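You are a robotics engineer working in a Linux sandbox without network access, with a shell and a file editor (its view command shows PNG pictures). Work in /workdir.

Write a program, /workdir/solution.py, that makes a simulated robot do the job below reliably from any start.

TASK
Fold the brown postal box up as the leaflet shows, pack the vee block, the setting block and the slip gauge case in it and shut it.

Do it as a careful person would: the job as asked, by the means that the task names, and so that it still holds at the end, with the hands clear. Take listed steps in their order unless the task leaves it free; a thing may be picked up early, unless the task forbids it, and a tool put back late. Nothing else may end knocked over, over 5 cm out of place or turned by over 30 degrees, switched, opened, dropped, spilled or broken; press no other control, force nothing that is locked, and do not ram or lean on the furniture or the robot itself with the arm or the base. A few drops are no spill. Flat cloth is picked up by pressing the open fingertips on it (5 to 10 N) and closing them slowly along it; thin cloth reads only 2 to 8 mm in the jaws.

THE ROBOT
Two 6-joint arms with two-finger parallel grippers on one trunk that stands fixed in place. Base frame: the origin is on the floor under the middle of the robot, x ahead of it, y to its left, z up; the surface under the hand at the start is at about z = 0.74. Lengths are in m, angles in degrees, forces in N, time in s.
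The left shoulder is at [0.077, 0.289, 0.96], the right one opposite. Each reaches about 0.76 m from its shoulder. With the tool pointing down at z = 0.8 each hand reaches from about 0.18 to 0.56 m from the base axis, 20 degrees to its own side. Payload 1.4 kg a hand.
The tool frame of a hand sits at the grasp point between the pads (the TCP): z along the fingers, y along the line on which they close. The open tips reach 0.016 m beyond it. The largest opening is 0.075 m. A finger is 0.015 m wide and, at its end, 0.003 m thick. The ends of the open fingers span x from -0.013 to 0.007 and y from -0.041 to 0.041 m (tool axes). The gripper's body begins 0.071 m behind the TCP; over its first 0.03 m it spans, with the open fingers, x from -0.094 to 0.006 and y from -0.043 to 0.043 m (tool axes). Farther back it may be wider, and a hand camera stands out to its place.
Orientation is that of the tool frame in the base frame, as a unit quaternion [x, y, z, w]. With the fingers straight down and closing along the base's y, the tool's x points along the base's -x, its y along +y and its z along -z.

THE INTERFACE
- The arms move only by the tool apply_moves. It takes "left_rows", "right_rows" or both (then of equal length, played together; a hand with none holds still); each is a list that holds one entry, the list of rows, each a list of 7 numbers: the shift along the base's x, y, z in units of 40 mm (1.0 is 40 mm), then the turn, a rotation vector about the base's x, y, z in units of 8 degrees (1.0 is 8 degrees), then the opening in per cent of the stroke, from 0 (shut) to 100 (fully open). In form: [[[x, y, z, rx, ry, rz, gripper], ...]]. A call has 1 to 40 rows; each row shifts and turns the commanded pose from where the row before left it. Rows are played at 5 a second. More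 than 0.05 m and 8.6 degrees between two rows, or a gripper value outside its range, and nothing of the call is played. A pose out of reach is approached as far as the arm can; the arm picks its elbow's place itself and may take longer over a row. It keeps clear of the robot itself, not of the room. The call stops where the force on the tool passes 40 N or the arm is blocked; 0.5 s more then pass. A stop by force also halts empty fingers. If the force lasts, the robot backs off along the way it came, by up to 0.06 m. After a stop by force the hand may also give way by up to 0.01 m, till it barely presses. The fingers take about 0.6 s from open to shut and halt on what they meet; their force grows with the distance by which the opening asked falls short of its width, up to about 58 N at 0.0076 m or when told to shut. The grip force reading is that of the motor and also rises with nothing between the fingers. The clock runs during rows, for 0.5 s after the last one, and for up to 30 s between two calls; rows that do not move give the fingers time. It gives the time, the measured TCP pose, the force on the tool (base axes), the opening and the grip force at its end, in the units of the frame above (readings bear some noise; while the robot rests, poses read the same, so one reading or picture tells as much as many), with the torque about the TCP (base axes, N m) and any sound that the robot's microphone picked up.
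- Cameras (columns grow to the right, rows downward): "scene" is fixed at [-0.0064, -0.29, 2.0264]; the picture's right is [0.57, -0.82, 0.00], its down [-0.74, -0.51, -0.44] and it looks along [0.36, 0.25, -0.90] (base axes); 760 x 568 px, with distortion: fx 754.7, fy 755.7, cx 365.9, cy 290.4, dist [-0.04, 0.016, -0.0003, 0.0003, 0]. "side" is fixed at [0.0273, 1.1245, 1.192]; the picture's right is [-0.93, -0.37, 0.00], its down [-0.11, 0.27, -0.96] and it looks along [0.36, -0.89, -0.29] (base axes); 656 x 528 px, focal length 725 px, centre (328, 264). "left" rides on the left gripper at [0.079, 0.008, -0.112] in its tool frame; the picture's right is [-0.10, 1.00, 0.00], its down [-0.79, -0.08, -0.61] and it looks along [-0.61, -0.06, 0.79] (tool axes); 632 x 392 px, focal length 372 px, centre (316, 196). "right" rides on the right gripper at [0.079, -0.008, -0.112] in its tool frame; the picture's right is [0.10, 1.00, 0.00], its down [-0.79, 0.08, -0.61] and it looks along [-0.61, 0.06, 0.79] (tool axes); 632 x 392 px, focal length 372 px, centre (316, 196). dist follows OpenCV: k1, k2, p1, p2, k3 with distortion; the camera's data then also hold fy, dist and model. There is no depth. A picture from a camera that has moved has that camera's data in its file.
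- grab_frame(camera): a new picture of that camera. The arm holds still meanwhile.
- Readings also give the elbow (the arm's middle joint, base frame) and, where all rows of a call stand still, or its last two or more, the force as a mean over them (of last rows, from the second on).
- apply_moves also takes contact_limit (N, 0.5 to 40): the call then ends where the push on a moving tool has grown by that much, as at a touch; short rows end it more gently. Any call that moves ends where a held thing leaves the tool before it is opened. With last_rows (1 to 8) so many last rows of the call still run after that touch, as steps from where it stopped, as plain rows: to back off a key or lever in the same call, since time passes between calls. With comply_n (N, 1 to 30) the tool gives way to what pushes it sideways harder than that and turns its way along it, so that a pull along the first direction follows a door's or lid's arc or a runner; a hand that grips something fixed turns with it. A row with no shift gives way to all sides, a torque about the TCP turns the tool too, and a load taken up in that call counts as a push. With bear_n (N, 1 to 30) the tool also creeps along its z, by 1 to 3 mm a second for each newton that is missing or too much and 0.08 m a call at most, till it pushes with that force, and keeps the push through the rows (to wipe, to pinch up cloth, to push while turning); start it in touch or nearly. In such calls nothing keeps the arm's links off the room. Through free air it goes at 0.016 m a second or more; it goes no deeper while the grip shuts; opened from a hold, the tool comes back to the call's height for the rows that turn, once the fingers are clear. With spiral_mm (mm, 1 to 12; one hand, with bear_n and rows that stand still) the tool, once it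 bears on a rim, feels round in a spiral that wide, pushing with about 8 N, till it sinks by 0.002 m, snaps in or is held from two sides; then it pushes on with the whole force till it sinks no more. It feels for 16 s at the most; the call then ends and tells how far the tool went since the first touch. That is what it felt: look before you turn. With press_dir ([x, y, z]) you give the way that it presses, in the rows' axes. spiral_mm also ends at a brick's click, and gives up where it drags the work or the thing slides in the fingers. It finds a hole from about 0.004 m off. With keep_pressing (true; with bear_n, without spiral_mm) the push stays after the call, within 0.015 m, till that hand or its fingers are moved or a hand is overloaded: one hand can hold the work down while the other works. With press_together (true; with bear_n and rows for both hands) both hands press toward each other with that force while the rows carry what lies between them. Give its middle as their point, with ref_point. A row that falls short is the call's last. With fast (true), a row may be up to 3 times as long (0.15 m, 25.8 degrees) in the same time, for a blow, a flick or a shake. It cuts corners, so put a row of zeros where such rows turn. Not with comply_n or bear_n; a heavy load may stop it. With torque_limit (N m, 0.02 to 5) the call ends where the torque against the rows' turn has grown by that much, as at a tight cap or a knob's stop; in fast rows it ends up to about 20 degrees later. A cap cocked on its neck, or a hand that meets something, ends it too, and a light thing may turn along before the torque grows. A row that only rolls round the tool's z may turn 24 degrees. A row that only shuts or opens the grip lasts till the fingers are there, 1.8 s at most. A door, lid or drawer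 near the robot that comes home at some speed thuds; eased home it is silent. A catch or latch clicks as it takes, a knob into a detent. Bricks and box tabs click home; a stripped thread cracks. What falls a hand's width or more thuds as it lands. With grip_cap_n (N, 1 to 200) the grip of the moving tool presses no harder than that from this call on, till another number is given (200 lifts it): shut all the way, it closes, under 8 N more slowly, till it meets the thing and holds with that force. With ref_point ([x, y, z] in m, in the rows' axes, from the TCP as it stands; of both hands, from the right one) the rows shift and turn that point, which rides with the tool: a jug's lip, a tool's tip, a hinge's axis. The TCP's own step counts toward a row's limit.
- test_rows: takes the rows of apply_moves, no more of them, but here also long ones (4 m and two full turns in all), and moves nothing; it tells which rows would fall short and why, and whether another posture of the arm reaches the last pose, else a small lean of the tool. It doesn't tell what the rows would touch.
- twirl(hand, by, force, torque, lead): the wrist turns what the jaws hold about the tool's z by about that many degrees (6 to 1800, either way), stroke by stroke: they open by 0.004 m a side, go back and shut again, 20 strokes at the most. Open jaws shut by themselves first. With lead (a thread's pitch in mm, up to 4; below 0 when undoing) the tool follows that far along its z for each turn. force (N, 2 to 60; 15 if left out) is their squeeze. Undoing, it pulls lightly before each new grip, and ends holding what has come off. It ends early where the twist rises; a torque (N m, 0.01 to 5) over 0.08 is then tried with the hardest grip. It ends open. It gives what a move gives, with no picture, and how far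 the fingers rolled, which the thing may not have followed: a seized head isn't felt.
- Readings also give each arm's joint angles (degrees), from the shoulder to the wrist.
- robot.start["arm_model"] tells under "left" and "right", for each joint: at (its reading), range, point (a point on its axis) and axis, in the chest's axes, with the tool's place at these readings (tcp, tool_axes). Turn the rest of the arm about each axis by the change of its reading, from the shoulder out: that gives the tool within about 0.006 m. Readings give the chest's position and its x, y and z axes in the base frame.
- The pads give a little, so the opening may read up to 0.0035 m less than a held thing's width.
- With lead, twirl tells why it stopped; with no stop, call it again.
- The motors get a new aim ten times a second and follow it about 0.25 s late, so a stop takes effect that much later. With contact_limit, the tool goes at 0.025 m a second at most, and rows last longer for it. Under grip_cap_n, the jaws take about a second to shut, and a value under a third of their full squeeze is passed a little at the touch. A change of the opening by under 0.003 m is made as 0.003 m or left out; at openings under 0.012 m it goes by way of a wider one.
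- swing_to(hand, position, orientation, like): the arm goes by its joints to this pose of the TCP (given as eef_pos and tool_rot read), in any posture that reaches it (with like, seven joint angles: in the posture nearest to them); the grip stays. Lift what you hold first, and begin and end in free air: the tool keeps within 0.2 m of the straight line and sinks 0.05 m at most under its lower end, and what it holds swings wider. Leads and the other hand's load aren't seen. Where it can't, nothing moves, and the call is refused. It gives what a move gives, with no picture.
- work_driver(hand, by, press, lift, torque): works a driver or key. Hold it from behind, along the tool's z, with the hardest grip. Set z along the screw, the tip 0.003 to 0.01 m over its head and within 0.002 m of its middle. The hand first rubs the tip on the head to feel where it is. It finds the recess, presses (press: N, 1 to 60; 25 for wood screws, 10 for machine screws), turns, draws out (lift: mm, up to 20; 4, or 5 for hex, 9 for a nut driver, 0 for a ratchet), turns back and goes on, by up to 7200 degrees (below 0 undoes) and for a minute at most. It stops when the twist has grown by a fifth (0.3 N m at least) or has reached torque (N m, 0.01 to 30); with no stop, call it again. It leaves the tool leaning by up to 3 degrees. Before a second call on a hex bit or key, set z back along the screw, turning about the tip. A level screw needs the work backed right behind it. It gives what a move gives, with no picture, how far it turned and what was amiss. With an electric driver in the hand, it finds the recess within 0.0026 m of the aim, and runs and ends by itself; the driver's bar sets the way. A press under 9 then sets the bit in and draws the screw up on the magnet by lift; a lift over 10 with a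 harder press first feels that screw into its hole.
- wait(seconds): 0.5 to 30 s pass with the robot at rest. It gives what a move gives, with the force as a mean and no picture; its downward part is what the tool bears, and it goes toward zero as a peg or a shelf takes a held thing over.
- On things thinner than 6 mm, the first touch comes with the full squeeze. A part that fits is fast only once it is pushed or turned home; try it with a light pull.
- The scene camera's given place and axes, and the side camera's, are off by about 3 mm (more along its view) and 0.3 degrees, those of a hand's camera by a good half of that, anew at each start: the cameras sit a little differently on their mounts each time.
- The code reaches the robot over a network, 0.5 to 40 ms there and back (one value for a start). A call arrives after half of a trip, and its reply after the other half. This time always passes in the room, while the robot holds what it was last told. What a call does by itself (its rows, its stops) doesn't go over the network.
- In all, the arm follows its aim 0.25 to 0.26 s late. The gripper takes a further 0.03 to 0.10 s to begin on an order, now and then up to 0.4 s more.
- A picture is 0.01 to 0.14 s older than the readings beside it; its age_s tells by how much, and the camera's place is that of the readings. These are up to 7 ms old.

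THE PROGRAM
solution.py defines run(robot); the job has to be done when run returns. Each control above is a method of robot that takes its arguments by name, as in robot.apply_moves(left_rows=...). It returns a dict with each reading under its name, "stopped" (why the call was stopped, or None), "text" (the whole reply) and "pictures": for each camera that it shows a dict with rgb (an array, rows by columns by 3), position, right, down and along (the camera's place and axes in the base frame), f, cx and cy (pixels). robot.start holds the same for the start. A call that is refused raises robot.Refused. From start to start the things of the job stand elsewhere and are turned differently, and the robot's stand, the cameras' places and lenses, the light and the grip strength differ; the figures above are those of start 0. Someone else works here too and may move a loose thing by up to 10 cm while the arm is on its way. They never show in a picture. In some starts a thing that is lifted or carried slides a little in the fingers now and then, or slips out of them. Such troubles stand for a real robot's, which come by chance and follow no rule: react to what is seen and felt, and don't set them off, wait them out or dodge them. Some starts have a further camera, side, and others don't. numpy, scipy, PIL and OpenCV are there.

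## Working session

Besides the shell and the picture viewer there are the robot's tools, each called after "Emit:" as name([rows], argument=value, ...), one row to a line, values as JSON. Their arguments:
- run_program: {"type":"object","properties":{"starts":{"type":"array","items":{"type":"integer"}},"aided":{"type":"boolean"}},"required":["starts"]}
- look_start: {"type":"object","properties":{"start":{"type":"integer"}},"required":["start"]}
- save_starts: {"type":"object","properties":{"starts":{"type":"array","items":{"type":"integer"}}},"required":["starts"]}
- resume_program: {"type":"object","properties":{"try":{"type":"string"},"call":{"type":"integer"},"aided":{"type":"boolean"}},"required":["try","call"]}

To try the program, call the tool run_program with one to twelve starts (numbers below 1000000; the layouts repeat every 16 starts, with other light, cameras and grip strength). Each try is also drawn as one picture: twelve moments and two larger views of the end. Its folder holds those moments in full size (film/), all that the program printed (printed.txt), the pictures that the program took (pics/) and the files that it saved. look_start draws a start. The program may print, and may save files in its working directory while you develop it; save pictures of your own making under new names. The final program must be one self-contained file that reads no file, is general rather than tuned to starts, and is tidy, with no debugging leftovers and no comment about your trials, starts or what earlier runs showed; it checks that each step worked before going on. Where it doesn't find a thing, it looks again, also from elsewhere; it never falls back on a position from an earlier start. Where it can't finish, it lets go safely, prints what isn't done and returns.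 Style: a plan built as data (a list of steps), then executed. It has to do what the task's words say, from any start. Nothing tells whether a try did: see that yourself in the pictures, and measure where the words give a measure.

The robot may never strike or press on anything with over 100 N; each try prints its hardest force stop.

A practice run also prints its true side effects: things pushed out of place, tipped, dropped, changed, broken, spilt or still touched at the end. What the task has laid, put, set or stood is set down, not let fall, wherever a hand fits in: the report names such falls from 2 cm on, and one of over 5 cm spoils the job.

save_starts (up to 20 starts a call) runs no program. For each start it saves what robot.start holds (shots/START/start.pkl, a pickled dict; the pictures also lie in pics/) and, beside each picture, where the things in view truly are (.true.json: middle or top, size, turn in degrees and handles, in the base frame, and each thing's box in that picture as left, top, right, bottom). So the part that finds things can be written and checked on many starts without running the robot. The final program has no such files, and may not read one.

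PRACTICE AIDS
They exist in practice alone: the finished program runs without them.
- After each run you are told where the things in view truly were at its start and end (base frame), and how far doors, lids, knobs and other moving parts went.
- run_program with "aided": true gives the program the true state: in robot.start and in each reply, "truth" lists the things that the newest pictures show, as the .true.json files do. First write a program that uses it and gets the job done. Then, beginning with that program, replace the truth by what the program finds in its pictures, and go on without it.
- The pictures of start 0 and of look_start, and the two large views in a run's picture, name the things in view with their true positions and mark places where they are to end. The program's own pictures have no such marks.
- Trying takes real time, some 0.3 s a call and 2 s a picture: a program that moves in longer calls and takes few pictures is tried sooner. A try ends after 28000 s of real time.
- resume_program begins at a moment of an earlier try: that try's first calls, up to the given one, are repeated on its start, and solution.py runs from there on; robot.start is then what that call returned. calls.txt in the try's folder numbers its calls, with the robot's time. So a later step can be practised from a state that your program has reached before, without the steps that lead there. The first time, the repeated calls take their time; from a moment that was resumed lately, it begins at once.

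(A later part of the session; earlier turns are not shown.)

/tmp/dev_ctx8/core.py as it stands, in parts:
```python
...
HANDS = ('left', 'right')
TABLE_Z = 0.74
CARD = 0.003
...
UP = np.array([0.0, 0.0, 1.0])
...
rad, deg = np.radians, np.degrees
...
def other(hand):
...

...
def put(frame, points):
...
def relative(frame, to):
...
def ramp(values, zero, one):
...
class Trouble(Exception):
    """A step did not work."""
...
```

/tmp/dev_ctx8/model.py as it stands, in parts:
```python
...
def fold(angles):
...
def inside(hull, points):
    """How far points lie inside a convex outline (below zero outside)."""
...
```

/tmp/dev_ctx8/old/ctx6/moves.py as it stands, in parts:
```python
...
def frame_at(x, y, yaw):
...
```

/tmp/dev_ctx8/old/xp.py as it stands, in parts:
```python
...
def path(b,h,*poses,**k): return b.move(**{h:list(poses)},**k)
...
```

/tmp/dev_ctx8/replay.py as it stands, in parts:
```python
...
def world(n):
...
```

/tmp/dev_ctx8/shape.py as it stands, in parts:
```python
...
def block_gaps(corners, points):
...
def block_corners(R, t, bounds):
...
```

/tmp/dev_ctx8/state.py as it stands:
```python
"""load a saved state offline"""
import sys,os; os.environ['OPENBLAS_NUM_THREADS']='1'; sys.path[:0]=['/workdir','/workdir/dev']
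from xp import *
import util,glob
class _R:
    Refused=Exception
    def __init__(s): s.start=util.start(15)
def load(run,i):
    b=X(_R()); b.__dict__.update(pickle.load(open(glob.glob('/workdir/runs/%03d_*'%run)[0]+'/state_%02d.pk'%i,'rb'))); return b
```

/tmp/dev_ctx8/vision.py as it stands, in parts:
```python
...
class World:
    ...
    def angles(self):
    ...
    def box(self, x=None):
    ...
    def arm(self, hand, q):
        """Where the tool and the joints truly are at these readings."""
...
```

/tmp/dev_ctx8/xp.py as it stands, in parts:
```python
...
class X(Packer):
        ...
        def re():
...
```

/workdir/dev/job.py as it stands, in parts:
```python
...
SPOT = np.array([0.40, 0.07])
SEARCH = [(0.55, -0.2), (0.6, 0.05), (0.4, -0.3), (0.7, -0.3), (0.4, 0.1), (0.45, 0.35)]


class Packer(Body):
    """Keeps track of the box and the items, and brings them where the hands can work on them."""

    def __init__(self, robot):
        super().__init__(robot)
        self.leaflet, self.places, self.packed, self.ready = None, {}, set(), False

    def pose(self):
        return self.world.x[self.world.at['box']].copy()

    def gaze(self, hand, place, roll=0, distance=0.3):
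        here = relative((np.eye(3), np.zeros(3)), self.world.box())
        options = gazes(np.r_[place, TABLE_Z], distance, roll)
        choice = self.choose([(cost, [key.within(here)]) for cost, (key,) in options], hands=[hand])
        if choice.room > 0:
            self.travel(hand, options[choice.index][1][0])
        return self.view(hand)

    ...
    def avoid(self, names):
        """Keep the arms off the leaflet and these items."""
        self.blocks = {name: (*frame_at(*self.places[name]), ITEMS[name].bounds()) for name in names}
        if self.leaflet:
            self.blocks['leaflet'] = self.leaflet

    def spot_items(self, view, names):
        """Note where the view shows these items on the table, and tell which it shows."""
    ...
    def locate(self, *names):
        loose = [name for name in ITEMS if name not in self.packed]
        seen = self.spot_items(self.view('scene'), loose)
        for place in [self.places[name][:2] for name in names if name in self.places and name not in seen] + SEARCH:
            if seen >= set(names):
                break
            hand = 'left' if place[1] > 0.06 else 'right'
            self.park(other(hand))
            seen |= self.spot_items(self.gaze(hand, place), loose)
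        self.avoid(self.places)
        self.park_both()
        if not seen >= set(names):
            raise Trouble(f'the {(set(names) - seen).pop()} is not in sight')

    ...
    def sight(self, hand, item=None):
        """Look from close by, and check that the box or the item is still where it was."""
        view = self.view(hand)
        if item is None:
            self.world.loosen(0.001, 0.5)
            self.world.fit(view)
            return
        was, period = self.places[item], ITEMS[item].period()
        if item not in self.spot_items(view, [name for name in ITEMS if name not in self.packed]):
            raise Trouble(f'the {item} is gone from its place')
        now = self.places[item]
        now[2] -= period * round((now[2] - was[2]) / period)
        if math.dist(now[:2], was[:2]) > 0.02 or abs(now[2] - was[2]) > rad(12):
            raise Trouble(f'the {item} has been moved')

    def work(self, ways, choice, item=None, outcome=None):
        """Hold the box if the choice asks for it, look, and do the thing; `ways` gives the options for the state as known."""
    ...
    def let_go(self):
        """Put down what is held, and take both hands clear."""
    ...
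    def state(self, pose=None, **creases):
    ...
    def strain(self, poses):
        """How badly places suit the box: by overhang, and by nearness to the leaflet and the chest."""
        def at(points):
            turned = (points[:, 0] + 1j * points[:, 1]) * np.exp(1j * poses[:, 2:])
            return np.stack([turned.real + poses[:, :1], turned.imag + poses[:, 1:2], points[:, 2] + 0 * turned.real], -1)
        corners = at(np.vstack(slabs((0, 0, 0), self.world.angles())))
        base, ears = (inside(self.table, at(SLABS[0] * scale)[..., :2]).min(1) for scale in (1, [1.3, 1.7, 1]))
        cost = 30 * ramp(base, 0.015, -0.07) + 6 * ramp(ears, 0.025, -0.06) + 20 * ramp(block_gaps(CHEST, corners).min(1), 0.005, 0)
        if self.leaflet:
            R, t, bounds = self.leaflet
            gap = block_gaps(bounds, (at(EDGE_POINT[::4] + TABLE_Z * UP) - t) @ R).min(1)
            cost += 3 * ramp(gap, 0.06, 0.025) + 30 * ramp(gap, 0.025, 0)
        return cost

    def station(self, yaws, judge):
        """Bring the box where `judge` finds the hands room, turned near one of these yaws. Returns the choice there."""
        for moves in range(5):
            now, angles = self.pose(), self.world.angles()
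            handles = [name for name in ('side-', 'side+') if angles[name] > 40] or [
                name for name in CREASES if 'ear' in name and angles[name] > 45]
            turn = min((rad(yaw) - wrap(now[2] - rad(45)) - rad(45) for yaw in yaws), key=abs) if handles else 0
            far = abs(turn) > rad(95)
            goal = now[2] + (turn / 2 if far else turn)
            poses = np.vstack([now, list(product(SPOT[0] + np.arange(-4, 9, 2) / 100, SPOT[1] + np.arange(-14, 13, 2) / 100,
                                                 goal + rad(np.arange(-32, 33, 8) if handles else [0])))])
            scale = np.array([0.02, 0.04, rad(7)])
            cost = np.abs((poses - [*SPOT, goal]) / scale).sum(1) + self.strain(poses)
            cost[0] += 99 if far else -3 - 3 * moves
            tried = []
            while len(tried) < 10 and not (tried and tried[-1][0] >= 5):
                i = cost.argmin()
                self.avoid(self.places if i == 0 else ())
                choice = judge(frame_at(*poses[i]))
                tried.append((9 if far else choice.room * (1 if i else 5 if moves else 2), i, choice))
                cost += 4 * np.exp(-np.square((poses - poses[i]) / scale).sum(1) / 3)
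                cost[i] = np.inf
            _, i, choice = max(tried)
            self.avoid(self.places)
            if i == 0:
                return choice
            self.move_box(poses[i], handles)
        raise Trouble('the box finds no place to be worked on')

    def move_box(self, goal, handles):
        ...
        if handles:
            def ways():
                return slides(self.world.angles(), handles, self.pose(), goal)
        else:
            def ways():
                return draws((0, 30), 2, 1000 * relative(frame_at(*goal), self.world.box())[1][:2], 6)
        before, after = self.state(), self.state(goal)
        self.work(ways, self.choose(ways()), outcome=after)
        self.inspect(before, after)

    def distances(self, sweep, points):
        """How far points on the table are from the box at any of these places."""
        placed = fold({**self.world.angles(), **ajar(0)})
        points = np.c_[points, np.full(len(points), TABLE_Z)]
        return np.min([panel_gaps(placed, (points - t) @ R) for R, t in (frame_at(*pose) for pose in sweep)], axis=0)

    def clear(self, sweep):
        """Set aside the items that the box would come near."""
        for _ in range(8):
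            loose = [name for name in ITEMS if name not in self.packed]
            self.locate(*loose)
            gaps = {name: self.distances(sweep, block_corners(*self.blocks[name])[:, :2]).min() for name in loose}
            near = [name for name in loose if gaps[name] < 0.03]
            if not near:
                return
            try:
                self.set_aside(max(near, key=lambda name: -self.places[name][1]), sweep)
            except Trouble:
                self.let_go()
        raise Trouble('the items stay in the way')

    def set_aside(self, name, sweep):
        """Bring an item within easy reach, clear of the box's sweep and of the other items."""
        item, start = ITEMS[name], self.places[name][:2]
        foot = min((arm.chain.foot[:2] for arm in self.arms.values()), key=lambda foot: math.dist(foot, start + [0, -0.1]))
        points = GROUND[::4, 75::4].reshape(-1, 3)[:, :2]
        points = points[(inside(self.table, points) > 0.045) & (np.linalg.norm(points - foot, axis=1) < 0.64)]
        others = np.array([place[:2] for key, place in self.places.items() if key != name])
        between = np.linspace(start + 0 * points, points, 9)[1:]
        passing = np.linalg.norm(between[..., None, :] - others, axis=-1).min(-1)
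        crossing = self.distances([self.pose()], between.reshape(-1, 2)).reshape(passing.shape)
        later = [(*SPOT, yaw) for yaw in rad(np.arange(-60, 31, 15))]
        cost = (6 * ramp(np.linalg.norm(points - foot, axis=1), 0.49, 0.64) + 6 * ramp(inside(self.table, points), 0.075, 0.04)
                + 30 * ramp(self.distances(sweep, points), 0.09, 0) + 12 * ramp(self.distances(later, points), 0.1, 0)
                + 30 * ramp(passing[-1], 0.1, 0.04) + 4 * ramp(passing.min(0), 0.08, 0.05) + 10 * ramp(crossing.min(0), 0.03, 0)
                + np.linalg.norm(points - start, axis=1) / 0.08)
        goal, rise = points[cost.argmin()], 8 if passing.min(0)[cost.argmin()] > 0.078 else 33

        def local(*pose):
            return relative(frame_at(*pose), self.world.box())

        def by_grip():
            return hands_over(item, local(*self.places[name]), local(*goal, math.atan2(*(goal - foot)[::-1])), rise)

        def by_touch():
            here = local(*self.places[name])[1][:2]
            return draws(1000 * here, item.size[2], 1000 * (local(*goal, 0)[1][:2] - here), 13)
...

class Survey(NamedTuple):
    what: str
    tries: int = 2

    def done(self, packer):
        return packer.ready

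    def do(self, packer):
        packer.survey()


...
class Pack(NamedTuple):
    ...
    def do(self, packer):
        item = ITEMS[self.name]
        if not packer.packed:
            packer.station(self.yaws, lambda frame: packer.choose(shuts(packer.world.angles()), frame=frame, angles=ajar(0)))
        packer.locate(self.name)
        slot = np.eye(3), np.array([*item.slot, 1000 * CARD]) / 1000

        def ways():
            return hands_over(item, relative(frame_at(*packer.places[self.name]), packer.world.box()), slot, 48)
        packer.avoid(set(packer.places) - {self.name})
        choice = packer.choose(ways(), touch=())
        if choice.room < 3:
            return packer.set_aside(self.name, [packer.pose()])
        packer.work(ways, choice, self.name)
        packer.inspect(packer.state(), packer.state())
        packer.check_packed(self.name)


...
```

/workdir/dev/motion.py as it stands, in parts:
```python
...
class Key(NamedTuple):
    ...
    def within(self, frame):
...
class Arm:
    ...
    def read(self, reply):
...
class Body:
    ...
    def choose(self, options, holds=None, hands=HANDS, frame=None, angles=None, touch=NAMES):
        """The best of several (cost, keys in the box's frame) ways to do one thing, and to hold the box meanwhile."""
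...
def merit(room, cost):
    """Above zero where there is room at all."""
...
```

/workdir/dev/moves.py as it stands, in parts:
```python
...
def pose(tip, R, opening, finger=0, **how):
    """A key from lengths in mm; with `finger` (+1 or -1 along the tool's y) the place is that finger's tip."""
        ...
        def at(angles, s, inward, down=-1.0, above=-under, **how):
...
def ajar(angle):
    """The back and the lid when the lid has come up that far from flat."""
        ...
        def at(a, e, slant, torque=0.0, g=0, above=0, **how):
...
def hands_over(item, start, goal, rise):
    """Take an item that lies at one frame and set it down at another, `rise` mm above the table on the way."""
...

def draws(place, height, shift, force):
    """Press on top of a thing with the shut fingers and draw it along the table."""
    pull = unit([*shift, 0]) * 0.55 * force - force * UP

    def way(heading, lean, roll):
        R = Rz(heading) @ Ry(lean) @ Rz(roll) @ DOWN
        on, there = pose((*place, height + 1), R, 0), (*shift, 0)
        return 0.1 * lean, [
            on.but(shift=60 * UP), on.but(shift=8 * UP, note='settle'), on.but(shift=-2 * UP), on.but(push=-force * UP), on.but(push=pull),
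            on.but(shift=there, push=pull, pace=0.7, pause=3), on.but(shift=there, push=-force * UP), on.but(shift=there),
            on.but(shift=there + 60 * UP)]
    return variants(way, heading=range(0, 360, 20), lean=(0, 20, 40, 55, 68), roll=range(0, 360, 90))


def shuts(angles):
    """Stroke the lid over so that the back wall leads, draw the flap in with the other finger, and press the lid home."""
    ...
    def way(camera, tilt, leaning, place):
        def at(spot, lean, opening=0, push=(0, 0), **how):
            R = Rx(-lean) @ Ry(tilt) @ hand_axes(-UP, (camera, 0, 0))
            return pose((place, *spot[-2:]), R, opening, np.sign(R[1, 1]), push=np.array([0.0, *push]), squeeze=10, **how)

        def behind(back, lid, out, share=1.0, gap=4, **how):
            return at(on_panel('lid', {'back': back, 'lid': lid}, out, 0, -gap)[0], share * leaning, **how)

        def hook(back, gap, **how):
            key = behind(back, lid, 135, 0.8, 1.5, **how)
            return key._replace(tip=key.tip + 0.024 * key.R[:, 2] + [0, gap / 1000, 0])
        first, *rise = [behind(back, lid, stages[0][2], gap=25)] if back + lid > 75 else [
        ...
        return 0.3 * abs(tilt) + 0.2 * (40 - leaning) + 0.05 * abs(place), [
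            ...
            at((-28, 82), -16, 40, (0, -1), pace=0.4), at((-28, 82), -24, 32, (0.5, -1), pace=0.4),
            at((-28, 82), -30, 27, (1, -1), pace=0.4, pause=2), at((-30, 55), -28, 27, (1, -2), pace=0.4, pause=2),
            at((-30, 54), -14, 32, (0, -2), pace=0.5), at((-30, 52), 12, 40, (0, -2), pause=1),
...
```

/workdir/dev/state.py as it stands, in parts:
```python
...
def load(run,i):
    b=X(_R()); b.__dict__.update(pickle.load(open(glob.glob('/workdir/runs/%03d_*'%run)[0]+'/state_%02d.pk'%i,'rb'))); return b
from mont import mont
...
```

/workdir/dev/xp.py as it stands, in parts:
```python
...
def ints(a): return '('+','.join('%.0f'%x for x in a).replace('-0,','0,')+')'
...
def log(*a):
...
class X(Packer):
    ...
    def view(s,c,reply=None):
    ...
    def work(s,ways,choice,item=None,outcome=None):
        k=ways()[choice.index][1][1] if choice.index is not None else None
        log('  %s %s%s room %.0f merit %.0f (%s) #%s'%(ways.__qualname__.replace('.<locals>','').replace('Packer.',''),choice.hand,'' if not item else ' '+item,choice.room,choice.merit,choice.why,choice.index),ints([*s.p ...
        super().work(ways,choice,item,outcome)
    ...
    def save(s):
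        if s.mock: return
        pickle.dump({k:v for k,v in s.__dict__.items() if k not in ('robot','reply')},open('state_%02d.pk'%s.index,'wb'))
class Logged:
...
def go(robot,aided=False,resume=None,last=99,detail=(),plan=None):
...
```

View /workdir/v/a.png

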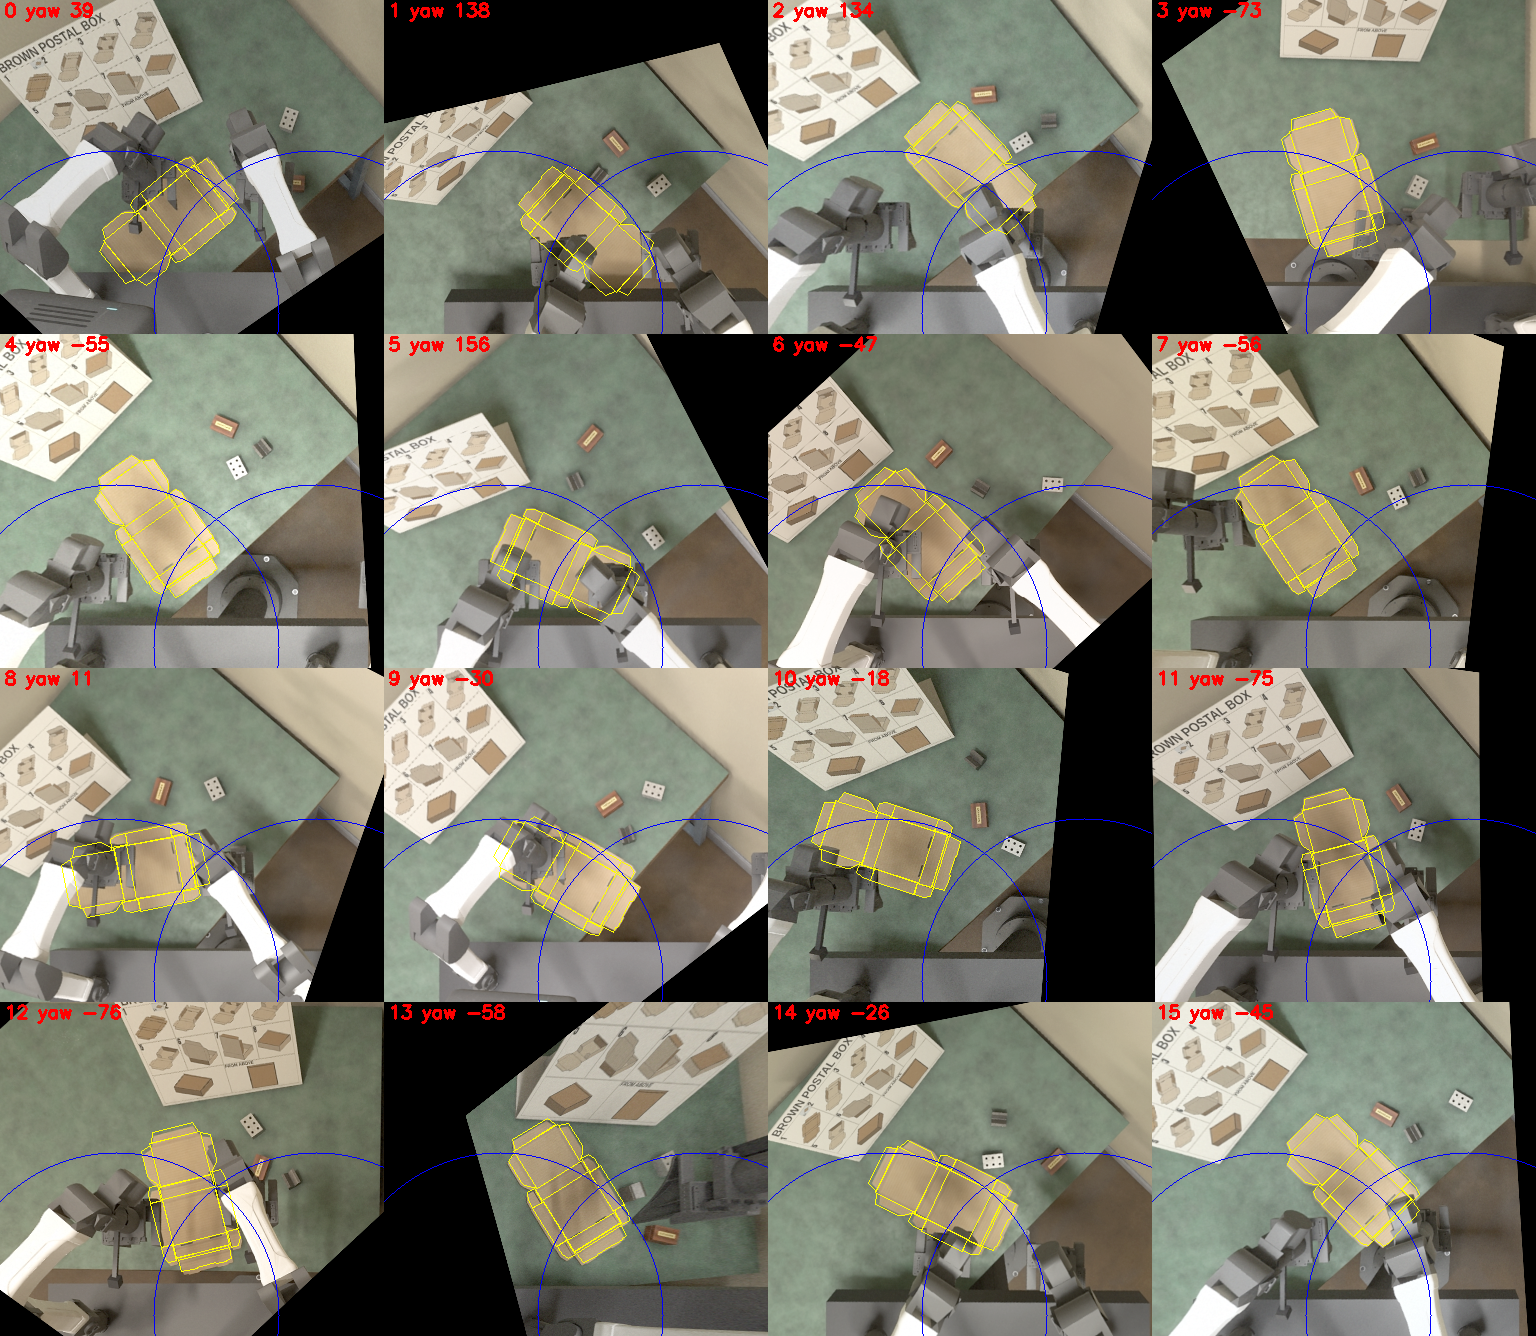

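```bash
cd /workdir && python3 - <<'E'
p='dev/job.py'; s=open(p).read()
s=s.replace('''class Packer(Body):''','''def cheapest(cost, places, count):
    """The indices of so many cheap places, not too near each other."""
    for _ in range(count):
        i = cost.argmin()
        yield i
        cost = cost + 4 * np.exp(-np.square(places - places[i]).sum(1) / 3)
        cost[i] = np.inf


class Packer(Body):''')
s=s.replace('''        """How badly places suit the box: by overhang, and by nearness to the leaflet and the chest."""''','''        """How badly places suit the box: by overhang, and by nearness to the chest, the items and the leaflet."""''')
s=s.replace('''        if self.leaflet:
            R, t, bounds = self.leaflet
            gap = block_gaps(bounds, (at(EDGE_POINT[::4] + TABLE_Z * UP) - t) @ R).min(1)
''','''        placed = fold(self.world.angles())
        edges = at(np.array([put(placed[NAMES[i]], point) for i, point in zip(EDGE_PANEL[::4], EDGE_POINT[::4])]) + TABLE_Z * UP)
        for name in self.loose():
            cost += 3 * ramp(np.linalg.norm(edges[..., :2] - self.places[name][:2], axis=-1).min(1), 0.085, 0.06)
        if self.leaflet:
            R, t, bounds = self.leaflet
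            gap = block_gaps(bounds, (edges - t) @ R).min(1)
''')
s=s.replace('''            while len(tried) < 10 and not (tried and tried[-1][0] >= 5):
                i = cost.argmin()
''','''            for i in cheapest(cost, poses / scale, 10):
''')
s=s.replace('''                cost += 4 * np.exp(-np.square((poses - poses[i]) / scale).sum(1) / 3)
                cost[i] = np.inf
''','''                if tried[-1][0] >= 5:
                    break
''')
s=s.replace('''    def gaze(self, hand''','''    def loose(self):
        return [name for name in ITEMS if name not in self.packed]

    def gaze(self, hand''')
s=s.replace('''        loose = [name for name in ITEMS if name not in self.packed]
        seen = self.spot_items(self.view('scene'), loose)''','''        seen = self.spot_items(self.view('scene'), self.loose())''')
s=s.replace("self.spot_items(self.gaze(hand, place), loose)","self.spot_items(self.gaze(hand, place), self.loose())")
s=s.replace("self.spot_items(view, [name for name in ITEMS if name not in self.packed])","self.spot_items(view, self.loose())")
a=s.index("    def clear(self, sweep):"); b=s.index("class Survey(")
s=s[:a]+'''    def clear(self, sweep):
        """Set aside the items that the box would come near."""
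        later = [(*SPOT, yaw) for yaw in rad(np.arange(-60, 31, 15))]
        for moved in range(8):
            self.locate(*self.loose())
            near = [name for name in self.loose()
                    if self.distances(sweep, block_corners(*self.blocks[name])[:, :2]).min() < 0.03 - 0.003 * moved]
            if not near:
                return
            try:
                self.set_aside(min(near, key=lambda name: self.places[name][1]), sweep, later, 6)
            except Trouble:
                self.let_go()
        raise Trouble('the items stay in the way')

    def set_aside(self, name, sweep, later, need):
        """Take an item clear of the box's sweeps and of the other items, and within easy reach as far as there is need."""
        item, start = ITEMS[name], self.places[name][:2]
        foot = min((arm.chain.foot[:2] for arm in self.arms.values()), key=lambda foot: math.dist(foot, start + [0, -0.1]))
        points = GROUND[::4, 75::4].reshape(-1, 3)[:, :2]
        points = points[(inside(self.table, points) > 0.045) & (np.linalg.norm(points - foot, axis=1) < 0.68)]
        others = np.array([place[:2] for key, place in self.places.items() if key != name])
        between = np.linspace(start + 0 * points, points, 9)[1:]
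        passing = np.linalg.norm(between[..., None, :] - others, axis=-1).min(-1)
        crossing = self.distances([self.pose()], between.reshape(-1, 2)).reshape(passing.shape)
        way = np.linalg.norm(points - start, axis=1)
        cost = (need * ramp(np.linalg.norm(points - foot, axis=1), 0.49, 0.68) + 6 * ramp(inside(self.table, points), 0.075, 0.04)
                + 45 * ramp(self.distances(sweep, points), 0.09, 0) + 12 * ramp(self.distances(later, points), 0.1, 0)
                + 30 * ramp(passing[-1], 0.1, 0.04) + 4 * ramp(passing.min(0), 0.08, 0.05) + 10 * ramp(crossing.min(0), 0.03, 0)
                + way / 0.08 + 2 * self.failures * ramp(way, 0.06, 0))

        def local(*pose):
            return relative(frame_at(*pose), self.world.box())

        def by_grip(i):
            return hands_over(item, local(*self.places[name]), local(*points[i], math.atan2(*(points[i] - foot)[::-1])),
                              48 if crossing[:, i].min() < 0.01 else 33 if passing[:, i].min() < 0.078 else 8)

        def by_touch(i):
            here = local(*self.places[name])[1][:2]
            return draws(1000 * here, item.size[2], 1000 * (local(*points[i], 0)[1][:2] - here), 13)
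        self.avoid(set(self.places) - {name})
        for ways in (partial(how, i) for i in cheapest(cost, points / 0.03, 12) for how in (by_grip, by_touch)):
            choice = self.choose(ways(), touch=())
            if choice.room >= 3:
                return self.work(ways, choice, name)
        raise Trouble(f'the {name} is out of reach')


'''+s[b:]
a=s.index("        item = ITEMS[self.name]\n        if not packer.packed"); b=s.index("        packer.work(ways, choice, self.name)")
s=s[:a]+'''        def ways():
            return packs(ITEMS[self.name], relative(frame_at(*packer.places[self.name]), packer.world.box()))

        def judge(frame):
            return min(packer.choose(options, frame=frame, angles=ajar(0), touch=touch) for options, touch in (
                (shuts(packer.world.angles()), NAMES), (packs(ITEMS['slip gauge case'], relative(frame_at(*HANDY), frame)), ())))
        if not (packer.packed or packer.failures):
            packer.station(self.yaws, judge, ())
        packer.locate(self.name)
        packer.avoid(set(packer.places) - {self.name})
        choice = packer.choose(ways(), touch=())
        if choice.room < 3:
            return packer.set_aside(self.name, [packer.pose()], [packer.pose()], 30)
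'''+s[b:]
s=s.replace("def station(self, yaws, judge):","def station(self, yaws, judge, heeded=ITEMS):").replace("self.avoid(self.places if i == 0 else ())","self.avoid(heeded if i == 0 else ())")
s=s.replace("SEARCH = [","HANDY = (0.52, -0.12, 0.4)\nSEARCH = [")
open(p,'w').write(s)
p='dev/moves.py'; s=open(p).read()
s=s.replace('''def draws(place''','''def packs(item, start):
    return hands_over(item, start, (np.eye(3), np.array([*item.slot, 1000 * CARD]) / 1000), 48)


def draws(place''')
s=s.replace("at((-28, 82), -30, 27, (1, -1), pace=0.4, pause=2), at((-30, 55), -28, 27, (1, -2)","at((-26, 82), -30, 26, (2, -1), pace=0.4, pause=2), at((-28, 55), -28, 26, (2, -2)")
open(p,'w').write(s)
p='dev/xp.py'; s=open(p).read()
s=s.replace("ways.__qualname__","getattr(ways,'func',ways).__qualname__")
open(p,'w').write(s)
E
time python3 dev/mock.py $(seq 0 15) | grep -v ^left | cut -c1-250
```

```text
0 moves 5 aside 0 0 tight [] | [] LEFT [] t=756 real=39
1 moves 5 aside 3 0 tight [] | [] LEFT [] t=810 real=43
2 moves 5 aside 0 4 tight [] | [] LEFT [] t=828 real=40
3 moves 5 aside 0 1 tight [] | [] LEFT [] t=775 real=28
4 moves 3 aside 0 1 tight [] | [] LEFT [] t=753 real=34
5 moves 5 aside 1 1 tight [] | [] LEFT [] t=794 real=37
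6 moves 3 aside 1 1 tight [] | ['pack the slip gauge case: the slip gauge case is out of reach', 'pack the slip gauge case: the slip gauge case is out of reach'] LEFT ['pack the slip gauge case'] t=719 real=49
7 moves 4 aside 1 0 tight [] | [] LEFT [] t=757 real=34
8 moves 4 aside 2 0 tight [] | [] LEFT [] t=788 real=35
9 moves 4 aside 1 0 tight [] | [] LEFT [] t=756 real=34
10 moves 6 aside 1 1 tight [] | [] LEFT [] t=797 real=37
11 moves 4 aside 2 0 tight [] | [] LEFT [] t=770 real=39
12 moves 4 aside 1 0 tight [] | [] LEFT [] t=755 real=38
13 moves 5 aside 1 0 tight [] | [] LEFT [] t=765 real=41
14 moves 4 aside 1 1 tight [] | [] LEFT [] t=785 real=39
15 moves 3 aside 0 2 tight [] | [] LEFT [] t=767 real=35
real	5m3.149s
user	9m26.261s
sys	0m27.732s
```

```bash
cd /workdir && python3 - <<'E'
p='dev/job.py'; s=open(p).read()
a=s.index("    def set_aside(self"); b=s.index("class Survey(")
s=s[:a]+'''    def refuges(self, name, foot, sweep, later, need):
        """Places for an item, the best first, each with the height at which to carry it there."""
        start, points = self.places[name][:2], GROUND[::4, 60::4].reshape(-1, 3)[:, :2]
        points = points[(inside(self.table, points) > 0.045) & (np.linalg.norm(points - foot, axis=1) < 0.68)]
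        others = np.array([place[:2] for key, place in self.places.items() if key != name])
        between = np.linspace(start + 0 * points, points, 9)[1:]
        passing = np.linalg.norm(between[..., None, :] - others, axis=-1).min(-1)
        crossing = self.distances([self.pose()], between.reshape(-1, 2)).reshape(passing.shape).min(0)
        way = np.linalg.norm(points - start, axis=1)
        cost = (need * ramp(np.linalg.norm(points - foot, axis=1), 0.49, 0.68) + 6 * ramp(inside(self.table, points), 0.075, 0.04)
                + 45 * ramp(self.distances(sweep, points), 0.09, 0) + 12 * ramp(self.distances(later, points), 0.1, 0)
                + 30 * ramp(passing[-1], 0.1, 0.04) + 4 * ramp(passing.min(0), 0.08, 0.05) + 10 * ramp(crossing, 0.03, 0)
                + way / 0.08 + 2 * self.failures * ramp(way, 0.06, 0))
        for i in cheapest(cost, points / 0.03, 8):
            yield (*points[i], math.atan2(*(points[i] - foot)[::-1])), 48 if crossing[i] < 0.03 else 33 if passing[:, i].min() < 0.078 else 8

    def set_aside(self, name, sweep, later, need):
        """Take an item clear of the box's sweeps and of the other items, and within easy reach as far as there is need."""
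        def local(pose):
            return relative(frame_at(*pose), self.world.box())

        def by_grip(goal, rise):
            return hands_over(ITEMS[name], local(self.places[name]), local(goal), rise)

        def by_touch(goal, _):
            here, there = (1000 * local(pose)[1][:2] for pose in (self.places[name], goal))
            return draws(here, ITEMS[name].size[2], there - here, 13)
        self.avoid(set(self.places) - {name})
        for foot in sorted((arm.chain.foot[:2] for arm in self.arms.values()), key=partial(math.dist, self.places[name][:2] - [0, 0.1])):
            for ways in (partial(how, *refuge) for refuge in self.refuges(name, foot, sweep, later, need) for how in (by_grip, by_touch)):
                choice = self.choose(ways(), touch=())
                if choice.room >= 3:
                    return self.work(ways, choice, name)
        raise Trouble(f'the {name} is out of reach')


'''+s[b:]
open(p,'w').write(s)
E
python3 dev/mock.py 6 5 | grep -v ^left | cut -c1-250; tail -8 /tmp/mock/6/log.txt | cut -c1-150
```

```text
6 moves 3 aside 1 1 tight [] | ['pack the slip gauge case: the slip gauge case is out of reach', 'pack the slip gauge case: the slip gauge case is out of reach'] LEFT ['pack the slip gauge case'] t=720 real=55
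5 moves 5 aside 1 1 tight [] | [] LEFT [] t=794 real=38
pack the slip gauge case: the slip gauge case is out of reach
27 pack the slip gauge case  t=720.3 call=301 real=48
pack the slip gauge case: the slip gauge case is out of reach
27 pack the slip gauge case  t=720.3 call=301 real=51
pack the slip gauge case: the slip gauge case is out of reach
27 pack the slip gauge case  t=720.3 call=301 real=53
pack the slip gauge case: the slip gauge case is out of reach
LEFT ['pack the slip gauge case'] t=720 real=55
```

```bash
cd /workdir && sed -i "s/        if s.mock: return\n        pickle.dump({k/X/" dev/xp.py && python3 - <<'E'
p='/workdir/dev/xp.py'; s=open(p).read()
s=s.replace("        if s.mock: return\n        pickle.dump({k:v for k,v in s.__dict__.items() if k not in ('robot','reply')}","        pickle.dump({k:v for k,v in s.__dict__.items() if k not in ('robot','reply','view')}")
open(p,'w').write(s)
p='/workdir/dev/state.py'; s=open(p).read()
s=s.replace("glob.glob('/workdir/runs/%03d_*'%run)[0]+'/state_","(run if isinstance(run,str) else glob.glob('/workdir/runs/%03d_*'%run)[0])+'/state_")
open(p,'w').write(s)
E
python3 dev/mock.py 6 | grep -A9 '^25' | cut -c1-120; cat > /tmp/t.py <<'E'
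import sys; sys.path.insert(0,'/workdir/dev')
from state import *
b=load('/tmp/mock/6',27); print({k:v*[1000,1000,57,1] for k,v in b.places.items()},b.pose()*[1000,1000,57])
c0=b.choose
def ch(o,**k):
    r=[c0(o,hands=[h],**k) for h in HANDS]; print(len(o),ints(o[0][1][-1].within(b.world.box()).tip*1000),[(round(c.room),c.why) for c in r]); return max(r)
b.choose=ch
try: b.set_aside('slip gauge case',[b.pose()],[b.pose()],30)
except Trouble: pass
E
python3 /tmp/t.py | awk 'NR<8 || (NR>17 && NR<24)'
```

```text
25 pack the vee block  t=662.5 call=273 real=36
  move_box.ways left room 29 merit 116 (joints) #14 (400,70,24)
  Pack.do.ways right vee block room 17 merit 112 (box) #20 (400,90,-14)
     (628,-123) -> (436,60)
    lies at (38,-20,0)
26 pack the setting block  t=696.6 call=290 real=37
  Pack.do.ways right setting block room 18 merit 115 (joints) #12 (400,90,-14)
     (544,-196) -> (366,78)
    lies at (-31,-20,-0)
27 pack the slip gauge case  t=720.3 call=301 real=38
{'vee block': array([432. ,  61.4, -13.9,   0. ]), 'setting block': array([365.1,  78.1, -13.9,   0. ]), 'slip gauge case': array([720. , 292. , 135.3,   0. ])} [400.   90.  -13.9]
56 (525,419,826) [(-41, 'joints'), (-90, 'joints')]
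360 (528,420,823) [(-4, 'joints'), (-90, 'joints')]
56 (494,515,826) [(-41, 'joints'), (-90, 'joints')]
360 (496,516,823) [(-1, 'joints'), (-90, 'joints')]
56 (429,451,826) [(-41, 'joints'), (-90, 'joints')]
360 (432,452,823) [(0, 'joints'), (-90, 'joints')]
56 (509,-125,826) [(-57, 'joints'), (-90, 'joints')]
360 (512,-124,823) [(-3, 'joints'), (-90, 'joints')]
56 (446,-93,826) [(-41, 'joints'), (-90, 'joints')]
360 (448,-92,823) [(-2, 'joints'), (-90, 'joints')]
56 (525,-173,826) [(-90, 'joints'), (-90, 'joints')]
360 (528,-172,823) [(-1, 'joints'), (-90, 'joints')]
```

```bash
cd /workdir && python3 - <<'E'
p='dev/job.py'; s=open(p).read()
s=s.replace("(np.linalg.norm(points - foot, axis=1) < 0.68)]","(np.abs(np.linalg.norm(points - foot, axis=1) - 0.47) < 0.18)]")
s=s.replace('''        for i in cheapest(cost, points / 0.03, 8):''','''        if self.leaflet:
            R, t, bounds = self.leaflet
            above = np.concatenate([np.insert(between, 2, TABLE_Z + height, -1) for height in (0, 0.12)])
            cost += 40 * ramp(block_gaps(bounds, (above - t) @ R).min(0), 0.1, 0.02)
        for i in cheapest(cost, points / 0.03, 8):''')
open(p,'w').write(s)
E
python3 dev/mock.py 6 5 | grep -v ^left | cut -c1-250; head -9 /tmp/mock/6/log.txt | cut -c1-150
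cat > solution.py <<'E'
import sys; sys.path[:0]=['/workdir/dev','/workdir']
from xp import *
def run(robot):
    go(robot, aided=True)
E
cat > dev/brief.py <<'E'
"""compact summary of run logs: python3 dev/brief.py RUN..."""
import sys,glob,re
for r in sys.argv[1:]:
  for d in sorted(glob.glob('/workdir/runs/%03d_*'%int(r))):
    L=open(d+'/log.txt').read().split('\n'); blocks=[]
    for l in L:
        if re.match(r'\d+ ',l): blocks.append([l])
        elif blocks: blocks[-1].append(l)
    print('==',d[14:],L[-2][:100])
    for b,n in zip(blocks,blocks[1:]+[['end']]):
        again=n[0].split()[0]==b[0].split()[0] or (n[0]=='end' and 'LEFT []' not in L[-2]) or (n[0]!='end' and int(n[0].split()[0])<int(b[0].split()[0]))
        odd=[l for l in b[1:] if (': ' in l and 'click' not in l)]
        if odd or (again and not ('pack' in b[0] and 'set_aside' in b[1])):
            print(' ',re.sub(r' +t=\S+| real.*','',b[0]),'|',' '.join(re.sub(r' merit.*?#',' #',re.sub(r'\S*ways |box\(-?[01],-?[01],-?[01]\) ','',l.strip()))[:110] for l in b[1:] if l.strip() and not l.startswith(('LEFT','  TEXT stop'))))
E
```

```text
6 moves 3 aside 1 1 tight [] | [] LEFT [] t=777 real=37
5 moves 5 aside 1 1 tight [] | [] LEFT [] t=794 real=38
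0 find the blank and the items  t=0.0 call=0 real=0
1 lift the back ear-  t=4.4 call=4 real=1
  set_aside.by_grip right vee block room 23 merit 112 (joints) #20 (359,158,-47)
     (536,20) -> (628,-123)
  set_aside.by_touch left slip gauge case room 21 merit 114 (joints) #227 (359,158,-47)
     (636,139) -> (352,452)
  move_box.ways left room 24 merit 116 (joints) #0 (359,158,-47)
  Fold.do.ways left room 16 merit 105 (joints 32) #12 (400,50,-47)
2 haul the side- up  t=89.1 call=41 real=5
```

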